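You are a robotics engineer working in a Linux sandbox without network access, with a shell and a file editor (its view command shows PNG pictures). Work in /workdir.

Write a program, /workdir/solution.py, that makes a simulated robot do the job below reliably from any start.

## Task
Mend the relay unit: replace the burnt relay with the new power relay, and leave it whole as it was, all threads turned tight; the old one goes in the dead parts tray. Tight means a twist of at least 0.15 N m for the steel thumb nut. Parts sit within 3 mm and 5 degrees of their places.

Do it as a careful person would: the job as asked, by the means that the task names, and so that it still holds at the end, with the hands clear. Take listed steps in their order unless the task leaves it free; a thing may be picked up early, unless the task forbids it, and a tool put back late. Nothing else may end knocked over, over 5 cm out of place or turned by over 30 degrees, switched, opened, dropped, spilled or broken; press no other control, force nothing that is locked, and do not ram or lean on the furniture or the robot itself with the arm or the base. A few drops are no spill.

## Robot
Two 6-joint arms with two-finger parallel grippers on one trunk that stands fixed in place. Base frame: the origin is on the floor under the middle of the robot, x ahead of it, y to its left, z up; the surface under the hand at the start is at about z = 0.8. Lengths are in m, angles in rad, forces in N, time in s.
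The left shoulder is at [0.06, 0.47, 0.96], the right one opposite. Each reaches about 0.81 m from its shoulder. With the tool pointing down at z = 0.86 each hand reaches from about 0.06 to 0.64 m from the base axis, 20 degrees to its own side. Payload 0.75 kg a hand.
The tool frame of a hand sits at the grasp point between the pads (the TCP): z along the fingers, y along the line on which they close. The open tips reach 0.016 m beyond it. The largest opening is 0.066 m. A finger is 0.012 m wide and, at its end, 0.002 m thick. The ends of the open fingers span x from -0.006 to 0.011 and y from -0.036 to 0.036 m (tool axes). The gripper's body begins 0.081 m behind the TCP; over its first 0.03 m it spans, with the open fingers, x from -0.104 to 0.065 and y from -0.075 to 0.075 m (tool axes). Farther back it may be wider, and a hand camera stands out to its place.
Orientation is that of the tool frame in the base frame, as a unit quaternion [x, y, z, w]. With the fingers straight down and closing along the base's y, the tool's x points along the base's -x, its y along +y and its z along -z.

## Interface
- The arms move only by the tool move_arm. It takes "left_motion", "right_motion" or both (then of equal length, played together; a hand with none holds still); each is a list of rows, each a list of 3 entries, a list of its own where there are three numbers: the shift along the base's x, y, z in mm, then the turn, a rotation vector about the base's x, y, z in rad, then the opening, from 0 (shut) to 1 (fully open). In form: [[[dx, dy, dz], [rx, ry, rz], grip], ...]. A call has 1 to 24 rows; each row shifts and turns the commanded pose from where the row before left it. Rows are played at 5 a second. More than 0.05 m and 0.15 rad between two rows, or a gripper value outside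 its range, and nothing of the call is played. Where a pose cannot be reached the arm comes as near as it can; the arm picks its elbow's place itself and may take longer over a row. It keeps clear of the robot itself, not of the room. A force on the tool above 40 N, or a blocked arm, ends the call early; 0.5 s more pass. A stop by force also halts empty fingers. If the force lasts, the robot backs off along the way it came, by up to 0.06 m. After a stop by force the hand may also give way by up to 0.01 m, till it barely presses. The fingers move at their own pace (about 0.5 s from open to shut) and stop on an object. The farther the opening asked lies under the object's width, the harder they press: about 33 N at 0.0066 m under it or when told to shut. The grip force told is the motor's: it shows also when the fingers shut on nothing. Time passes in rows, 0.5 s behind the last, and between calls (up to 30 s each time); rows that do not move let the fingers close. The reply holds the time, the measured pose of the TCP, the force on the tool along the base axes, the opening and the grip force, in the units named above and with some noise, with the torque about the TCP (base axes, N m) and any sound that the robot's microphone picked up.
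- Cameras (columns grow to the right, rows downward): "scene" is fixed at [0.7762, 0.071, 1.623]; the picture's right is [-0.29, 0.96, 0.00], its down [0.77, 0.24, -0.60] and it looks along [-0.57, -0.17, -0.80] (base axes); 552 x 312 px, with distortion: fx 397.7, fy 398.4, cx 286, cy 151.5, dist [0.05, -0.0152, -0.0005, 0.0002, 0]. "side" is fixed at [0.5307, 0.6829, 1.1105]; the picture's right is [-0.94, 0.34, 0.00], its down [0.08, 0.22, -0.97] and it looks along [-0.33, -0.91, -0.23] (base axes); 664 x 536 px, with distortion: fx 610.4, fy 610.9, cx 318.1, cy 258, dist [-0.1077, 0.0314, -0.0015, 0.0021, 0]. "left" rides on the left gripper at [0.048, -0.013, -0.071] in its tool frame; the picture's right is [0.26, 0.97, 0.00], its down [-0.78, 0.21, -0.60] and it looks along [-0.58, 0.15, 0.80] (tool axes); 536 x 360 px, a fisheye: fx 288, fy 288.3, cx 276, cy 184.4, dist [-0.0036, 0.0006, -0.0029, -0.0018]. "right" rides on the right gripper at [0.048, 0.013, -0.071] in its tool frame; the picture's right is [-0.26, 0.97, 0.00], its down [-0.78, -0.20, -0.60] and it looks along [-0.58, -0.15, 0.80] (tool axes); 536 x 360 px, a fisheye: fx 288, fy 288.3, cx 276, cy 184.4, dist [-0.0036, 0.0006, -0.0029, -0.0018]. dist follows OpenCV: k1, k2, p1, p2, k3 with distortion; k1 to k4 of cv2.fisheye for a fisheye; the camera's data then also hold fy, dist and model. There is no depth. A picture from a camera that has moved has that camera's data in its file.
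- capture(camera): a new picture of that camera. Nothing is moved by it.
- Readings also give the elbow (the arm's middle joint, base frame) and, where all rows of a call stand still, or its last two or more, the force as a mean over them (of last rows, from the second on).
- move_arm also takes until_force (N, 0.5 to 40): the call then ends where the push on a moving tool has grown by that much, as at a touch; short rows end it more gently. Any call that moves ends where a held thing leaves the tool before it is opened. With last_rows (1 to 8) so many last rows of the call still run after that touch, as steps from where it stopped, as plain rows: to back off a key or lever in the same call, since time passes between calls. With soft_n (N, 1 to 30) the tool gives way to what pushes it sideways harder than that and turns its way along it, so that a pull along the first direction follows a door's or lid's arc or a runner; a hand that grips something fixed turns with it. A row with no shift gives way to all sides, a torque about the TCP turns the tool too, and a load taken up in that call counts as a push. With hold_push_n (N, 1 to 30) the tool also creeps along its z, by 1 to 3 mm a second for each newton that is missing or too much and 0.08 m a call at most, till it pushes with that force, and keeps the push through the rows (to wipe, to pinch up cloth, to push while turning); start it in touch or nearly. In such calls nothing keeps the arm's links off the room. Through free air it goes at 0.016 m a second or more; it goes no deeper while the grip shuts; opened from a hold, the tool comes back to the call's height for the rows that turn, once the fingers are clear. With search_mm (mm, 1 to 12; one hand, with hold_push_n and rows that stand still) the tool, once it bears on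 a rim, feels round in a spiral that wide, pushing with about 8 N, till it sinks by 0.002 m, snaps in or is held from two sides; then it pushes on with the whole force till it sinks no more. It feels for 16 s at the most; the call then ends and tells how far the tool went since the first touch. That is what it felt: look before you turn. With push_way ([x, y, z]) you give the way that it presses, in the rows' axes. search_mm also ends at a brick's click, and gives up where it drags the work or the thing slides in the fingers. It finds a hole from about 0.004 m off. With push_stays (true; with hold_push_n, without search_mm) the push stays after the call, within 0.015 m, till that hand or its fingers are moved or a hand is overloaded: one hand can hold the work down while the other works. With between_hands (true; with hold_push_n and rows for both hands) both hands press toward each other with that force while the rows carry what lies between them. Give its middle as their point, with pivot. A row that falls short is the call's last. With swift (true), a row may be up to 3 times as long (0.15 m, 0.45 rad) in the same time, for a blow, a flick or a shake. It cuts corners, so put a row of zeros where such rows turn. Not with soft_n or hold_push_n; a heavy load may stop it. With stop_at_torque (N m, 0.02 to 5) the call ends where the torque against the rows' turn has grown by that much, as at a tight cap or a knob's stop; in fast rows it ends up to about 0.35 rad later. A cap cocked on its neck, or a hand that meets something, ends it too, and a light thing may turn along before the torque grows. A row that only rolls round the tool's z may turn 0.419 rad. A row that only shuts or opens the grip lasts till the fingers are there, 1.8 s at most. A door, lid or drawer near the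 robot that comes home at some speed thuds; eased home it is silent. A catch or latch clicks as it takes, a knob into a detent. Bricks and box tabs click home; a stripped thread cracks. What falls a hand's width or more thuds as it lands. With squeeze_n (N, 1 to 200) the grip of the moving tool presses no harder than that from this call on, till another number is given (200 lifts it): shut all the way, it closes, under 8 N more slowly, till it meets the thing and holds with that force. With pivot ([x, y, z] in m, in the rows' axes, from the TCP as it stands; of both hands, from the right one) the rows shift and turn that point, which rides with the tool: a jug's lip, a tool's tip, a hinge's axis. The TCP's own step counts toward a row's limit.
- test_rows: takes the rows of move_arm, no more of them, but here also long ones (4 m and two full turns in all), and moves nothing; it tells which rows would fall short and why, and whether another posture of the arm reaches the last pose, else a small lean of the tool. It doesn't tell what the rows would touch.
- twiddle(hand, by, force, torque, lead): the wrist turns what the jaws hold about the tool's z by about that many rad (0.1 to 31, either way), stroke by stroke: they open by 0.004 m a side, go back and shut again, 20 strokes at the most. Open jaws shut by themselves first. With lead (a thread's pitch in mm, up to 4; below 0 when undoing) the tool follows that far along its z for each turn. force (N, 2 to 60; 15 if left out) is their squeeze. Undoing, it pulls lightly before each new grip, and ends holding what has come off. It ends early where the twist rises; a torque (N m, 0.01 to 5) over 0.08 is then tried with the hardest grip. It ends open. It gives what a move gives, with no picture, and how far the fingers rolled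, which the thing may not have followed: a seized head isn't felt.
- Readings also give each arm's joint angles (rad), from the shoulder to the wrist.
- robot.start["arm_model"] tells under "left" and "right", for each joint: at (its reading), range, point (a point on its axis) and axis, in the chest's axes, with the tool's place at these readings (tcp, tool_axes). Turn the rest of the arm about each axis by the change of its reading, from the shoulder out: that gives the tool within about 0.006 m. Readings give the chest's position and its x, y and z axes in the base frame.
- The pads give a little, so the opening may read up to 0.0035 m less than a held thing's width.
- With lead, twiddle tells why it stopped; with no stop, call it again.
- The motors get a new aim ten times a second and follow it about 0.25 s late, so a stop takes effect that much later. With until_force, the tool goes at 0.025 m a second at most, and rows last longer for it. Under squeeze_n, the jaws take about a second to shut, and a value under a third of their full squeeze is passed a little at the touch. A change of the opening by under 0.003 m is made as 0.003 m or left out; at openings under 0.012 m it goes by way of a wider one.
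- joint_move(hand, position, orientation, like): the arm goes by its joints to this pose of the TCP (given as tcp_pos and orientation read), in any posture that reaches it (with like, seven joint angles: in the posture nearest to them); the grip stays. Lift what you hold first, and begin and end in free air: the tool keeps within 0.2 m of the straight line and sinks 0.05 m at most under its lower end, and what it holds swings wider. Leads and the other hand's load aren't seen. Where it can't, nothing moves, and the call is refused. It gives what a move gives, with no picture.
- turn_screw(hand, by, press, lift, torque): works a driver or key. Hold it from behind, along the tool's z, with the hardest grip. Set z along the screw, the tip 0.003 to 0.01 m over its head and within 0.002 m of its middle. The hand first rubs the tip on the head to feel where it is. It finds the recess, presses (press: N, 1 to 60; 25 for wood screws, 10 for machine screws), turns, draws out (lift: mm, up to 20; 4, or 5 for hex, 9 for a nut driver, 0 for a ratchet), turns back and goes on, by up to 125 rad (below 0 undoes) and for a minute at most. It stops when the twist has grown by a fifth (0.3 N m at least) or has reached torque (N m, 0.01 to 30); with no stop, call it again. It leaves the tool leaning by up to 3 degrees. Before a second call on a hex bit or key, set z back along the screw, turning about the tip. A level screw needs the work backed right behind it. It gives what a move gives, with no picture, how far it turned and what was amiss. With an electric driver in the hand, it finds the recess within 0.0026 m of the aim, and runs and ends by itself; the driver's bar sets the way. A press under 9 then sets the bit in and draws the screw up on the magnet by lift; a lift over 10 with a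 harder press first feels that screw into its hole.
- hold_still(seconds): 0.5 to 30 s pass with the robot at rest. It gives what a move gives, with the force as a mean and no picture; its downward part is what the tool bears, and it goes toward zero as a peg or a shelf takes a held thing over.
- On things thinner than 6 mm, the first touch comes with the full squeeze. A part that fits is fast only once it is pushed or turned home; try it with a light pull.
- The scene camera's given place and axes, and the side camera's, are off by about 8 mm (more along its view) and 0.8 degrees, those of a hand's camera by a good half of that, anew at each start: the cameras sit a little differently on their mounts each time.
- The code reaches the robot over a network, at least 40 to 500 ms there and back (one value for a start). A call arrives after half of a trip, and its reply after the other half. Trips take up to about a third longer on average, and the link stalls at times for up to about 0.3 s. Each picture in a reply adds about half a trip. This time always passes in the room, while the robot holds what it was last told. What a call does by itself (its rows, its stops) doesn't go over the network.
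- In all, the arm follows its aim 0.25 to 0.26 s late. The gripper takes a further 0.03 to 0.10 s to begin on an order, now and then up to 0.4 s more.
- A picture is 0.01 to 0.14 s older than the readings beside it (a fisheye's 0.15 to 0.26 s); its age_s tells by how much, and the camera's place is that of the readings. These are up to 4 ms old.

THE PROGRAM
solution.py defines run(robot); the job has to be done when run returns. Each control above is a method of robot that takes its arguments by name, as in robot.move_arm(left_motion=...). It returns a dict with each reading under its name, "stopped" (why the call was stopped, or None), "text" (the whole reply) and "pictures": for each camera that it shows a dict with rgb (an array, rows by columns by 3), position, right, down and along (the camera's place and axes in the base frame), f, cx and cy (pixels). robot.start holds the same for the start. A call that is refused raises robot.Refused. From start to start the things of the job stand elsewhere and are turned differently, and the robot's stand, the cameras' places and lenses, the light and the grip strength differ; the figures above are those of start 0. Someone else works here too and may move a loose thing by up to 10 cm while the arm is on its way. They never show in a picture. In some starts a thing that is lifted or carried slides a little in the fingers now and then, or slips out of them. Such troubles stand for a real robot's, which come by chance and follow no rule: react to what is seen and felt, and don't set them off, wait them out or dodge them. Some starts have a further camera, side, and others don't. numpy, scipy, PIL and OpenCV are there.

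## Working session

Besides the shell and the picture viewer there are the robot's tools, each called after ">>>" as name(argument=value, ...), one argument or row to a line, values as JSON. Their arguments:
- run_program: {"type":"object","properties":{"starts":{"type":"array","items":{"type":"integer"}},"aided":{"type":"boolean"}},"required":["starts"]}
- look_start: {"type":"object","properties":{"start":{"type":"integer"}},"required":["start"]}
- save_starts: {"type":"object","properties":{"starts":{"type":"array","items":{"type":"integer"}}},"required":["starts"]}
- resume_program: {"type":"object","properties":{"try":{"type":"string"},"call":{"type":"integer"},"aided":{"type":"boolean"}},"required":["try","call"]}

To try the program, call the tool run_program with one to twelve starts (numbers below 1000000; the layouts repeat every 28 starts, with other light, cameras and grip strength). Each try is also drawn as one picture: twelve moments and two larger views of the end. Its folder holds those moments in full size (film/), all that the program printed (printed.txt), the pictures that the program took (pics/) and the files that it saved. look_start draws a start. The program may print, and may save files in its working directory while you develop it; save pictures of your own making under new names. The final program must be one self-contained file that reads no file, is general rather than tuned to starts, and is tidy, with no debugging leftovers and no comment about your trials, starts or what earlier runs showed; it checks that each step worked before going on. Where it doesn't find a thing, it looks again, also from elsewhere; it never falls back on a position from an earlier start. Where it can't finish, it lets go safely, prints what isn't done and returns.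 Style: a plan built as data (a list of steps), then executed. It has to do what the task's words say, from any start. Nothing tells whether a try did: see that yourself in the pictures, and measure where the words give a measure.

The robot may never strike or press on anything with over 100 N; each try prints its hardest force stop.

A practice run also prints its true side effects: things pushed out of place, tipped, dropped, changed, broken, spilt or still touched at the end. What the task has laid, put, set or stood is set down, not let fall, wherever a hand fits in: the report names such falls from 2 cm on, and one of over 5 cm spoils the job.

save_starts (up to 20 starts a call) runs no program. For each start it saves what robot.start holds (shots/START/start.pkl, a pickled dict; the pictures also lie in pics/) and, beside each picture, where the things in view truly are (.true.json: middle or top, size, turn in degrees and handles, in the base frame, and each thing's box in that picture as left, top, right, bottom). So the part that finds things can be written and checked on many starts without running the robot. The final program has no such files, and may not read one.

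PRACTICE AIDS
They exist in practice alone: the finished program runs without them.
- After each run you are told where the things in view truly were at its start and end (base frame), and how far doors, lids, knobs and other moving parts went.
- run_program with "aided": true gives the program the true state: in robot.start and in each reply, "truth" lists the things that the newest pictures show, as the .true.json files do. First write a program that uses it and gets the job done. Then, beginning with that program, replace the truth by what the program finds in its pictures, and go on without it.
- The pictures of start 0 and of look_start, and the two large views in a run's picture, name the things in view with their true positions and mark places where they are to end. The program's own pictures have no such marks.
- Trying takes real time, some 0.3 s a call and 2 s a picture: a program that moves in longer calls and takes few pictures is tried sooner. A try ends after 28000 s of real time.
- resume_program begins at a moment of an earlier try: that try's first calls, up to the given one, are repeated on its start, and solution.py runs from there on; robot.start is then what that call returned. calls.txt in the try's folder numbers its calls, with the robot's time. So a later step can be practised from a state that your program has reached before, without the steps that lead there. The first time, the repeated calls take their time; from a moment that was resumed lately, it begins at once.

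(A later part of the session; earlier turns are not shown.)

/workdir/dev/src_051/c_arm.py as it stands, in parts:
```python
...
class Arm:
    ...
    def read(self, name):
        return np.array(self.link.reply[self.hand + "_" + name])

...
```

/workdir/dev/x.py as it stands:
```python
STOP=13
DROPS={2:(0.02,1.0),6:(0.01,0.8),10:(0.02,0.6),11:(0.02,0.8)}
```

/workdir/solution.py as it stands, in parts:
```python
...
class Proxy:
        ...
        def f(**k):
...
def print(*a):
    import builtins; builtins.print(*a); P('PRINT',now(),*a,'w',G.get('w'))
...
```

```bash
cd /workdir && cat src/b_vision.py
```

```text
# ---------------------------------------------------------------- pictures

def camera_pose(data):
    axes = np.array([data["right"], data["down"], data["along"]]).T
    return pose(rot(rotvec(axes)), data["position"])


class Picture:
    """A picture with its lens; `pose` is the camera's place in the base frame."""

    def __init__(self, data):
        self.rgb = data["rgb"]
        self.size = np.array(self.rgb.shape[1::-1])
        self.focal = np.array([data["f"], data.get("fy", data["f"])])
        self.centre = np.array([data["cx"], data["cy"]])
        self.dist = np.array(data.get("dist", np.zeros(5)), float)
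        self.fisheye = data.get("model") == "fisheye"
        self.smooth = cv2.GaussianBlur(self.rgb.astype(np.float32), (0, 0), 0.6)
        self.pose = camera_pose(data)
        self.hidden = np.zeros(self.rgb.shape[:2], bool)
        self.grey = np.zeros(3)

    def project(self, points):
        """Pixels of points given in the camera's frame."""
        k, xy, z = self.dist, points[..., :2], points[..., 2:]
        if self.fisheye:
            r = norm(xy, axis=-1, keepdims=True) + 1e-12
            t = np.minimum(np.arctan2(r, z), 1.45)
            s = t * t
            flat = xy / r * t * (1 + s * (k[0] + s * (k[1] + s * (k[2] + s * k[3]))))
        else:
            flat = np.clip(xy / np.maximum(z, 1e-3), -1.2, 1.2)
            s = (flat * flat).sum(-1, keepdims=True)
            skew = 2 * (flat @ k[[3, 2]])[..., None]
            flat = flat * (1 + s * (k[0] + s * (k[1] + s * k[4])) + skew) + s * k[[3, 2]]
        return flat * self.focal + self.centre

    def pixels(self, points):
        """Pixels of points given in the base frame."""
        return self.project(apply(inv(self.pose), points))

    def rays(self, pixels):
        """Directions of pixels, in the camera's frame."""
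        flat = ((np.reshape(pixels, (-1, 2)) - self.centre) / self.focal)[:, None]
        lens = cv2.fisheye if self.fisheye else cv2
        flat = lens.undistortPoints(flat, np.eye(3), self.dist)[:, 0]
        return unit(np.c_[flat, np.ones(len(flat))])

    def on_level(self, pixels, z):
        """Where these pixels meet the level plane at height z."""
        rays, eye = self.rays(pixels) @ self.pose[:3, :3].T, self.pose[:3, 3]
        return eye + rays * (z - eye[2]) / np.minimum(rays[:, 2:], -0.02)

    def inside(self, pixels, margin=4):
        ok = ((pixels > margin) & (pixels < self.size - 1 - margin)).all(-1)
        return ok & ~self.pick(self.hidden, pixels)

    def pick(self, image, pixels):
        index = np.clip(np.rint(pixels).astype(int), 0, self.size - 1)
        return image[index[..., 1], index[..., 0]]

    def colours(self, pixels):
        where = [pixels[..., 1], pixels[..., 0]]
        return np.stack([map_coordinates(self.smooth[..., c], where, order=1, mode="nearest")
                         for c in range(3)], -1)

    def edges(self, pixels, normals, reach):
        """Offset and strength of the likeliest edge along each normal."""
        offsets = np.arange(-reach - 1, reach + 1.01, 0.5)
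        lines = pixels[:, None] + normals[:, None] * offsets[:, None]
        across = (normals[:, ::-1] * [-1, 1])[:, None]
        profile = sum(self.colours(lines + across * a) for a in (-1, 0, 1)) / 3
        slope = norm(profile[:, 2:] - profile[:, :-2], axis=2)
        before, here, after, offsets = slope[:, :-2], slope[:, 1:-1], slope[:, 2:], offsets[2:-2]
        merit = np.sqrt(here) * np.exp(-0.5 * (offsets / (0.8 * reach)) ** 2)
        merit *= (here >= before) & (here >= after)
        best = np.arange(len(pixels)), merit.argmax(1)
        bend = np.minimum(before[best] - 2 * here[best] + after[best], -1e-6)
        fine = np.clip(0.25 * (before[best] - after[best]) / bend, -0.5, 0.5)
        return offsets[best[1]] + fine, here[best] * (merit[best] > 0)

    def grain(self, blur):
        """Per pixel, the slope's direction as a complex number of twice its angle; near 1 on a clear edge."""
        slopes = [cv2.Sobel(np.log(self.smooth + 15), cv2.CV_32F, i, 1 - i) / 8 for i in (1, 0)]
        squares = ((slopes[0] + 1j * slopes[1]) ** 2).mean(2)
        squares *= self.inside(np.indices(self.size).T) / (np.abs(squares) + 0.04 ** 2)
        return cv2.GaussianBlur(np.dstack([squares.real, squares.imag]), (0, 0), blur) @ [1, 1j]

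    def silhouette(self, points):
        """Mask of the convex body with these outline points (camera frame)."""
        mask = np.zeros(self.rgb.shape[:2], np.uint8)
        hull = cv2.convexHull(np.rint(self.project(points)).astype(np.int32))
        return cv2.fillConvexPoly(mask, hull, 1)

    def hide(self, points, margin):
        """Masks the convex body with these outline points (base frame)."""
        self.hidden |= grown(self.silhouette(apply(inv(self.pose), points)), margin)

    def balance(self, grey):
        """Takes the colour cast out, given the colours of something grey."""
        self.grey = np.log(np.median(grey, 0) + 3)

    def hues(self, blur):
        """Per pixel: red against blue, green against both, and brightness; all as logarithms."""
        r, g, b = (np.log(cv2.GaussianBlur(self.smooth, (0, 0), blur) + 3) - self.grey).transpose(2, 0, 1)
        return r - b, g - (r + b) / 2, g

    def green(self):
        warm, green, _ = self.hues(1.0)
        return (green > 0.06) & (np.abs(warm) < 0.25) & ~self.hidden

    def steel(self):
        warm, green, light = self.hues(0.8)
        return (np.abs(warm) < 0.25) & (np.abs(green) < 0.06) & (light > 0.3) & ~self.hidden

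    def orange(self):
        """Orange, or the yellow that glare makes of it."""
        warm, green, _ = self.hues(0.4)
        glare = (warm / 2 + green > 0.12) & (self.smooth[..., 0] > 0.88 * self.smooth[..., 0].max())
        return (glare | (warm > 0.42) & (warm / 2 - green > 0.16)) & ~self.hidden

    def brown(self):
        """The dark, mottled brown of a burnt case."""
        warm, green, light = self.hues(0.8)
        dark = (warm > -0.15) & (warm < 0.9) & (light < 0.6) & ~self.hidden
        reddish = dark & (warm > 0.1) & (warm / 2 - green > 0.035)
        return dark & (cv2.GaussianBlur(reddish * 1.0, (0, 0), 3) > 0.25)


def grown(mask, radius):
    disc = cv2.getStructuringElement(cv2.MORPH_ELLIPSE, (2 * radius + 1,) * 2)
    return cv2.dilate(mask.astype(np.uint8), disc) > 0


# ---------------------------------------------------------------- shapes

class Shape:
    """Edge points and convex solids of a thing, in its own frame; drawn in mm."""

    def __init__(self, step=3.0):
        self.step = step
        self.points, self.ways, self.solids = np.zeros((0, 3)), np.zeros((0, 3)), []

    def add(self, points, ways):
        self.points = np.vstack([self.points, points * MM])
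        self.ways = np.vstack([self.ways, unit(ways)])
        return self

    def line(self, a, b):
        a, way = np.array(a, float), np.subtract(b, a)
        trim = min(1 / norm(way), 0.25)
        shares = np.linspace(trim, 1 - trim, max(2, int(norm(way) / self.step)))[:, None]
        return self.add(a + shares * way, way + 0 * shares)

    def loop(self, corners):
        for i, corner in enumerate(corners):
            self.line(corners[i - 1], corner)
        return self

    def rect(self, x0, x1, y0, y1, z):
        return self.loop([(x0, y0, z), (x1, y0, z), (x1, y1, z), (x0, y1, z)])

    def ring(self, x, y, z, radius):
        count = max(12, int(2 * np.pi * radius / min(self.step, 2)))
        a = np.linspace(0, 2 * np.pi, count, endpoint=False)
        spokes = np.c_[np.cos(a), np.sin(a), 0 * a]
        return self.add([x, y, z] + radius * spokes, np.cross(UP, spokes))

    def block(self, x0, x1, y0, y1, z0, z1):
        limits = np.array([x1, y1, z1, -x0, -y0, -z0]) * MM
        self.solids.append((np.vstack([np.eye(3), -np.eye(3)]), limits))
        return self

    def drum(self, x, y, z0, z1, radius):
        a = np.linspace(0, 2 * np.pi, 16, endpoint=False)
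        spokes = np.c_[np.cos(a), np.sin(a), 0 * a]
        limits = np.r_[spokes[:, :2] @ [x, y] + radius, z1, -z0] * MM
        self.solids.append((np.vstack([spokes, UP, -UP]), limits))
        return self

    def box(self, x0, x1, y0, y1, z0, z1):
        for x in (x0, x1):
            for y in (y0, y1):
                self.line((x, y, z0), (x, y, z1))
        self.rect(x0, x1, y0, y1, z0).rect(x0, x1, y0, y1, z1)
        return self.block(x0, x1, y0, y1, z0, z1)

    def room(self, points):
        """At least how far each point is from the solids."""
        return np.min([(points @ normals.T - limits).max(1) for normals, limits in self.solids], 0)

    def resting(self, R, point):
        """The pose with this turn at which the shape's middle is over a point and its lowest edge level with it."""
        points = self.points @ R.T
        return pose(R, point - np.r_[(points.min(0) + points.max(0))[:2] / 2, points[:, 2].min()])

    def seen_from(self, eye):
        seen = np.ones(len(self.points), bool)
        for normals, limits in self.solids:
            room = limits - 0.4 * MM - self.points @ normals.T
            pace = (eye - self.points) @ normals.T
            share = room / np.where(np.abs(pace) < 1e-12, 1e-12, pace)
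            enter, leave = np.where(pace < 0, share, 0), np.where(pace >= 0, share, 1)
            seen &= np.maximum(enter.max(1), 0) >= np.minimum(leave.min(1), 1)
        return seen


def outline(picture, shape, T):
    """Visible edge points of a shape at pose T (camera frame): index, pixel, normal."""
    points = apply(T, shape.points)
    pixels = picture.project(points)
    along = picture.project(points + shape.ways @ T[:3, :3].T * 1e-4) - pixels
    seen = np.flatnonzero(shape.seen_from(inv(T)[:3, 3]) & picture.inside(pixels))
    return seen, pixels[seen], unit(along[seen, ::-1] * [1, -1])


class Fit:
    """A shape's pose fitted to the edges in one or more pictures.

    `views` pairs each picture with its camera's pose in the frame of `guess`;
    `spread` tells how far the guess may be off: shifts, then turns, in the shape's axes.
    """

    def __init__(self, shape, views, guess, spread, reaches=(8, 5, 3, 2, 2)):
        self.pose, self.score, self.count = guess, 0.0, 0
        middle = shift(*shape.points.mean(0))
        prior = 0.25 / np.square(spread)
        for reach in reaches:
            marks = []
            for picture, camera in views:
                seen, pixels, normals = outline(picture, shape, inv(camera) @ self.pose)
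                offsets, strength = picture.edges(pixels, normals, reach)
                marks.append((picture, inv(camera), shape.points[seen], normals,
                              pixels + normals * offsets[:, None], np.clip(strength / 8 - 0.4, 0, 1)))
            trust = np.concatenate([mark[5] for mark in marks])
            if len(trust) < 8:
                return
            for turn in range(4):
                misses, J = map(np.concatenate, zip(*[self.misses(middle, *m[:5]) for m in marks]))
                weights = trust / (1 + (misses / max(0.45 * reach * 0.7 ** turn, 0.5)) ** 2) ** 2
                off = gap(np.eye(4), inv(guess @ middle) @ self.pose @ middle)
                self.information = J.T @ (J * weights[:, None]) + np.diag(prior)
                step = -np.linalg.solve(self.information, J.T @ (weights * misses) + prior * off)
                self.pose = self.pose @ middle @ moved(np.eye(4), step) @ inv(middle)
        self.good = (np.abs(misses) < 1) & (trust > 0.3)
        self.score, self.count = self.good.mean(), self.good.sum()

    def misses(self, middle, picture, to_camera, points, normals, marks):
        T = to_camera @ self.pose
        seen = apply(T, points)
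        pixels = picture.project(seen)
        slopes = np.stack([((picture.project(seen + axis * 1e-5) - pixels) * normals).sum(1) / 1e-5
                           for axis in T[:3, :3].T], 1)
        J = np.c_[slopes, np.cross(points - middle[:3, 3], slopes)]
        return ((pixels - marks) * normals).sum(1), J


def best_fit(shape, views, guesses, spread, reaches=(8, 5, 3, 2, 2)):
    return max((Fit(shape, views, guess, spread, reaches) for guess in guesses), key=lambda fit: fit.score)


def finger_edges(width):
    """The sharp edges of both fingers that the hand's camera sees, in the tool frame."""
    shape = Shape(2.0)
    for side in (-1, 1):
        y, flip = side * width / MM / 2, np.array([1, side, 1])
        near, far = np.array([9.13, y, 16.1]), np.array([-1.37, y, 15.9])
        shape.line(near, far)
        shape.line(near, near + 27 * flip * [0.174, 0.513, -1])
        shape.line(far, far + 37 * flip * [-0.353, 0.096, -1])
    return shape


def finger_mask(picture, mount, width, margin):
    """The pixels that the fingers cover."""
    sections = np.array([[(9.3, 0, 16.2), (9.3, 2, 16.2), (-1.5, 2, 16), (-1.5, 0, 16)],
                         [(16.5, 3.9, -25), (16.5, 22, -25), (-16, 22, -25), (-16, 3.9, -25)],
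                         [(25, 10, -66), (25, 45, -66), (-31, 45, -66), (-31, 7.8, -66)]])
    shares, mask = np.linspace(0, 1, 6)[:, None, None, None], 0
    for side in (-1, 1):
        finger = (sections * MM + [0, width / 2, 0]) * [1, side, 1]
        for corners in (finger[:2].reshape(-1, 3), finger[1:].reshape(-1, 3)):
            hull = (corners[:, None] * shares + corners * (1 - shares)).reshape(-1, 3)
            mask = mask | picture.silhouette(apply(inv(mount), hull))
    return grown(mask, margin)


def find_mount(shots, mount):
    """Where the camera sits on its hand, from the fingers in its pictures."""
    shapes = [finger_edges(shot.width) for shot in shots]
    for span, step, blur in ((18, 2.0, 3.0), (3, 0.75, 1.2)):
        ticks = np.arange(-span, span + 0.01, step) * MM
        tries = np.stack(np.meshgrid(ticks, ticks, ticks), -1).reshape(-1, 3)
        merit = 0
        for shot, shape in zip(shots, shapes):
            grey = np.log(cv2.GaussianBlur(shot.smooth.mean(2), (0, 0), blur) + 15)
            slopes = np.dstack([cv2.Sobel(grey, cv2.CV_32F, 1, 0), cv2.Sobel(grey, cv2.CV_32F, 0, 1)])
            seen, _, normals = outline(shot, shape, inv(mount))
            points = apply(inv(mount), shape.points[seen[::2]]) - (tries @ mount[:3, :3])[:, None]
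            across = (shot.pick(slopes, shot.project(points)) * normals[::2]).sum(-1)
            merit = merit + np.minimum(np.abs(across) * blur, 1.5).sum(1)
        mount = shift(*tries[merit.argmax()]) @ mount
    views = [(shot, mount) for shot in shots]
    fit = Fit(shapes[0], views, np.eye(4), [0.003] * 3 + [0.003] * 3, (4, 3, 2, 2))
    return inv(fit.pose) @ mount, fit.score


STUDS = [(-70, 12), (70, 12)]
COVER_HULL = Shape(10).box(-90, 90, -60, 60, 24, 85).points
COMPASS = [(0, 0, 0), (1, 0, 0), (-1, 0, 0), (0, 1, 0), (0, -1, 0)]


def cover_shape(rises=(None, None)):
    """The cover on its base, and on each stud a nut that is undone by this rise, or None."""
    shape = Shape().box(-90, 90, -60, 60, 24, 85).rect(-22, 22, -50, -38, 85.2)
    shape.rect(-23, 23, -6.2, 6.2, 104.8).rect(-23.5, 23.5, -6.2, 6.2, 85.1)
    shape.block(-23, 23, -6, 6, 85, 104.6).block(-90, 90, -60, 60, 0, 25)
    for (x, y), rise in zip(STUDS, rises):
        if rise is None:
            shape.ring(x, y, 85.1, 4).drum(x, y, 85, 97, 3)
        else:
            top = 99.9 + rise / MM
            shape.ring(x, y, top, 11.6).ring(x, y, top, 3.3).drum(x, y, 85, top, 11.6)
    return shape


def nut_shape():
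    shape = Shape(1.5).drum(0, 0, 5, 15, 11.6).drum(0, 0, 0, 5, 7.1)
    for z, radius in ((15, 11.6), (15, 3.4), (4.8, 11.8), (4.8, 7.1), (0, 7.2), (0, 3.3)):
        shape.ring(0, 0, z, radius)
    return shape


def tray_shape():
    shape = Shape().rect(-65, 65, -50, 50, 24).rect(-65, 65, -50, 50, 0)
    shape.rect(-61.3, 61.3, -46, 46, 24).rect(-61.3, 61.3, -46, 46, 4.8).block(-65, 65, -50, 50, 0, 4.8)
    for side in (-1, 1):
        shape.block(*sorted((side * 61.3, side * 65)), -50, 50, 0, 24)
        shape.block(-65, 65, *sorted((side * 46, side * 50)), 0, 24)
    return shape


def holder_shape():
    """The new relay's holder: a plate with a label, a pocket and a wall."""
    shape = Shape().rect(-40, 40, -40, 40, 8).block(-40, 40, -40, 40, 0, 8).rect(-22, 22, -36, -21, 8.1)
    shape.rect(-13.5, 13.5, -13.5, 13.5, 20).rect(-8.5, 8.5, -9.4, 9.4, 20).block(-13.5, 13.5, -13.5, 13.5, 8, 20)
    return shape.rect(-40, 40, 36, 40, 28).block(-40, 40, 36, 40, 8, 28)


def blobs(mask, least):
    """The pixels of each patch of a mask, largest first."""
    count, labels, stats, _ = cv2.connectedComponentsWithStats(mask.astype(np.uint8))
    order = [i for i in np.argsort(-stats[:, 4]) if i and stats[i, 4] >= least]
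    return [np.argwhere(labels == i)[:, ::-1].astype(float) for i in order]


def spot_flat(picture, shape, level, near, span):
    """Poses around a rough one at which the shape's edges at this level suit the picture."""
    step = 0.002
    flat = np.flatnonzero((np.abs(shape.points[:, 2] - level) < MM) & (np.abs(shape.ways[:, 2]) < 0.1))
    flat = flat[::len(flat) // 80 + 1]
    rim, reach = int(norm(shape.points[flat, :2], axis=1).max() / step) + 2, int(span / step)
    ticks = np.arange(-reach - rim, reach + rim + 1) * step
    ground = np.stack(np.meshgrid(ticks, ticks, level, indexing="ij"), -1)[:, :, 0] + near[:3, 3]
    pixels = picture.pixels(ground)
    grey = cv2.GaussianBlur(np.log(picture.colours(pixels).mean(2) + 15), (0, 0), 1.0)
    slopes = np.dstack(np.gradient(grey)) * picture.inside(pixels, 8)[..., None]
    slopes /= norm(slopes, axis=2, keepdims=True) + 0.04
    found, side = [], 2 * reach + 1
    for turn in np.radians(np.arange(-90, 90, 4)):
        R, merit = spin(heading(near) + turn), 0
        for point, way in zip(shape.points[flat] @ R.T, shape.ways[flat] @ R.T):
            i, j = np.rint(point[:2] / step).astype(int) + rim
            window = slopes[i:i + side, j:j + side]
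            merit = merit + np.abs(window @ [way[1], -way[0]]) - np.abs(window @ way[:2])
        for _ in range(3):
            i, j = np.unravel_index(merit.argmax(), merit.shape)
            found.append((merit[i, j], pose(R, ground[i + rim, j + rim] - UP * level)))
            merit[max(i - 5, 0):i + 6, max(j - 5, 0):j + 6] = -np.inf
    return [T for _, T in sorted(found, key=lambda item: -item[0])[:6]]


def fit_tumbled(shots, shape, turns, ground, step, reaches, guesses=()):
    """The best fit of a shape that rests, with one of these turns, on one of these points of ground."""
    poses, middle = [shape.resting(R, np.zeros(3)) for R in turns], ground.mean(0)
    merits = np.zeros((len(poses), len(ground)))
    for shot in shots:
        eye = shot.pose[:3, 3] - middle
        grain = shot.grain(0.4 * step * shot.focal[0] / norm(eye))
        for merit, T in zip(merits, poses):
            seen = np.flatnonzero(shape.seen_from(apply(inv(T), eye)))
            seen = seen[np.linspace(0, len(seen) - 1, 30).astype(int)]
            points, ways = apply(T, shape.points[seen]), shape.ways[seen] @ T[:3, :3].T
            along = unit(shot.pixels(points + middle + ways * MM) - shot.pixels(points + middle)) @ [1, 1j]
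            merit -= (shot.pick(grain, shot.pixels(points + ground[:, None])) / along ** 2).real.mean(1)
    guesses = [shift(*ground[merits[i].argmax()]) @ poses[i] for i in np.argsort(-merits.max(1))[:10]] + list(guesses)
    fits = [Fit(shape, [(shot, shot.pose) for shot in shots], T, [step] * 3 + [0.1] * 3, reaches) for T in guesses]
    return max(fits, key=lambda fit: fit.score ** 2 * fit.count)


def steel_contrast(shots, points):
    """By how much the share of steel is greater within a body's outline than round it."""
    counts = np.zeros((2, 2))
    for shot in shots:
        inside, steel = shot.silhouette(apply(inv(shot.pose), points)) > 0, shot.steel()
        zones = inside, grown(inside, 7) & ~grown(inside, 2)
        counts += [[steel[zone].sum(), (~shot.hidden[zone]).sum()] for zone in zones]
    within, around = counts[:, 0] / (counts[:, 1] + 1)
    return within - around


def grid(point, span, step):
    """A level square of points around this one."""
    ticks = np.arange(-span, span + step / 2, step)
    return point + np.stack(np.meshgrid(ticks, ticks, 0), -1).reshape(-1, 3)


def spot_cover(picture, shape):
    """The cover's pose from the green in a picture, wherever it is; None if it does not show."""
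    green = cv2.morphologyEx(picture.green().astype(np.uint8), cv2.MORPH_OPEN, np.ones((3, 3)))
    guesses, merit = [], np.where(picture.hidden, 0, green * 2.0 - 1)
    for blob in blobs(green, 150)[:2]:
        x, y, _ = np.median(picture.on_level(blob, BENCH + 0.07), 0)
        for turn in np.radians(np.arange(0, 180, 10)):
            def overlap(place):
                T = inv(picture.pose) @ pose(spin(turn), place)
                return (merit * picture.silhouette(apply(T, COVER_HULL))).sum()
            place = np.array([x, y, BENCH])
            for stride in (0.024, 0.012, 0.006, 0.003):
                place = max((place + stride * np.array(way) for way in COMPASS), key=overlap)
            guesses.append((overlap(place), turn, place))
    guesses = [pose(spin(turn + flip), place) for flip in (0, np.pi)
               for _, turn, place in sorted(guesses, key=lambda guess: -guess[0])[:3]]
    spread = [0.01, 0.01, 0.003, 0.01, 0.01, 0.1]
    return best_fit(shape, [(picture, picture.pose)], guesses, spread, (5, 3, 2, 2)) if guesses else None


def align_cover(picture, T):
    """Shifts a rough pose of the cover (camera frame) onto the green in the picture."""
    green = np.where(picture.hidden, 0, picture.green() * 2 - 1).astype(np.float32)[::2, ::2]
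    best = (-np.inf,)
    for scale in (0.92, 0.96, 1, 1.04, 1.08):
        for turn in (-0.14, -0.07, 0, 0.07, 0.14):
            guess = pose(T[:3, :3] @ spin(turn), T[:3, 3] * scale)
            mask = np.zeros(np.add(green.shape, 80), np.uint8)
            corners = np.rint(picture.project(apply(guess, COVER_HULL)) / 2 + 40).astype(np.int32)
            cv2.fillConvexPoly(mask, cv2.convexHull(corners), 1)
            match = cv2.matchTemplate(mask.astype(np.float32), green, cv2.TM_CCORR)
            _, merit, _, place = cv2.minMaxLoc(match)
            if merit > best[0]:
                best = merit, guess, 80 - 2 * np.array(place)
    _, guess, pixels = best
    middle = apply(guess, [0, 0, 0.085])
    ray = picture.rays(picture.project(middle) + pixels)[0]
    return pose(rot(np.cross(unit(middle), ray))) @ guess


SOCKETS = [(-48, -28), (0, -28), (48, -28)]


def add_relay(shape, x=0, y=0, z=0, label=True):
    """A relay whose pins end at this place."""
    shape.rect(x - 13.7, x + 13.7, y - 11.8, y + 11.8, z + 45)
    for dx in (-13.8, 13.8):
        for dy in (-11.8, 11.8):
            shape.line((x + dx, y + dy, z + 10), (x + dx, y + dy, z + 44))
    if label:
        shape.rect(x - 11, x + 11, y - 9, y + 9, z + 45.1)
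    return shape.block(x - 13.8, x + 13.8, y - 11.8, y + 11.8, z + 9, z + 45)


def relay_shape(label=True):
    shape = add_relay(Shape(1.5), label=label).rect(-14, 14, -12, 12, 9.2).rect(-13.9, 13.9, -11.9, 11.9, 14.2)
    for x in (-7, 7):
        for y in (-8.5, -3.5, 3.5, 8.5):
            shape.line((x, y, 0), (x, y, 9))
    return shape


def open_shape(contents):
    """The unit without its cover; each socket is empty or holds a good or a burnt relay."""
    shape = Shape().rect(-85.1, 85.1, -55.1, 55.1, 29.2).block(-90, 90, -60, 60, 0, 24)
    shape.rect(-41, 13, 23, 45, 70.6).block(-41, 13, 23, 45, 29, 70.6).block(-30, 2, 15, 53, 35, 63)
    for x in (26, 45):
        shape.ring(x, 34, 57.1, 5.4).drum(x, 34, 29, 57, 7.5)
    for x, y in STUDS:
        shape.drum(x, y, 29, 97, 4)
    for (x, y), content in zip(SOCKETS, contents):
        shape.box(x - 15, x + 15, y - 15, y + 15, 29.2, 41)
        if content != "empty":
            add_relay(shape, x, y, 32, content == "good")
        else:
            for dx in (-7, 7):
                for dy in (-6, 6):
                    shape.rect(x + dx - 1, x + dx + 1, y + dy - 3, y + dy + 3, 41.1)
    return shape
```

```bash
cd /workdir && : > dev/x.py && head -5 src/d_cal.py | cat -A | cut -c1-80; head -5 src/b_vision2.py | cat -A | cut -c1-80; tail -3 src/c_arm.py | cat -A | cut -c1-80; cat src/[a-y]_*.py > solution.py && python3 dev/lint.py | grep -v "unused local" | head; python3 - <<'E'
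import re
s=open('/workdir/solution.py').read()
print(len(s.splitlines()), [s[:m.start()].count('\n') for m in re.finditer(r'\n\n\n\n',s)])
print([l for l in s.splitlines() if l.lstrip().startswith('#')])
E
```

```text
$
$
def calibrate(arm, mount, sightings, anchor):$
    """Fits the joint offsets and the camera's turn to sightings of the standing
$
$
$
RELAY_MIDDLE = shift(z=0.029)$
$
$
        picture.balance(picture.colours(plinth[picture.inside(plinth)]))$
        return picture$
$
unused globals set()
unknown attrs ['Refused', 'as_matrix', 'as_rotvec', 'capture', 'fun', 'normal', 'start', 'undistortPoints', 'uniform', 'x']
unused attrs []
long lines [] total 2104
2104 [1028]
['# ---------------------------------------------------------------- geometry', '# ---------------------------------------------------------------- pictures', '# ---------------------------------------------------------------- shapes', '# ---------------------------------------------------------------- arms', '# ---------------------------------------------------------------- things', '# ---------------------------------------------------------------- hands', '# ---------------------------------------------------------------- the job', '    # ---- keeping track', '    # ---- finding things', '    # ---- working by sight', '    # ---- small parts, however they lie', '    # ---- getting to know the bench', '    # ---- the nuts', '    # ---- the cover', '    # ---- the swap', '    # ---- the end']
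```

```bash
cd /workdir && python3 - <<'E'
def sub(p,f):
    s=open(p).read(); open(p,'w').write(f(s))
sub('src/c_arm.py', lambda s: s.rstrip('\n')+'\n')
sub('src/d_cal.py', lambda s: '\n\n# ---------------------------------------------------------------- calibration\n\n'+s.lstrip('\n'))
sub('src/b_vision2.py', lambda s: '\n\n# ---------------------------------------------------------------- relays and bench\n\n'+s.lstrip('\n'))
E
cat src/[a-y]_*.py > solution.py && python3 -m py_compile solution.py && python3 - <<'E'
import re
s=open('/workdir/solution.py').read()
print(len(s.splitlines()), [s[:m.start()].count('\n') for m in re.finditer(r'\n\n\n\n',s)])
for m in re.finditer(r'^# -----.*$',s,re.M): print(repr(s[m.start()-12:m.start()]), m.group()[-20:])
E
mkdir -p dev/src_056 && cp src/*.py dev/src_056/ && cp solution.py dev/final_056.py; md5sum solution.py
```

```text
2107 []
' work."""\n\n\n' ----------- geometry
' return T\n\n\n' ----------- pictures
'disc) > 0\n\n\n' ------------- shapes
'urn shape\n\n\n' --- relays and bench
'lls[best]\n\n\n' --------------- arms
'n picture\n\n\n' -------- calibration
'urn place\n\n\n' ------------- things
'ew, False\n\n\n' -------------- hands
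'release()\n\n\n' ------------ the job
2aed933f6f9d4c47c160de65f33fb2f1  solution.py
```

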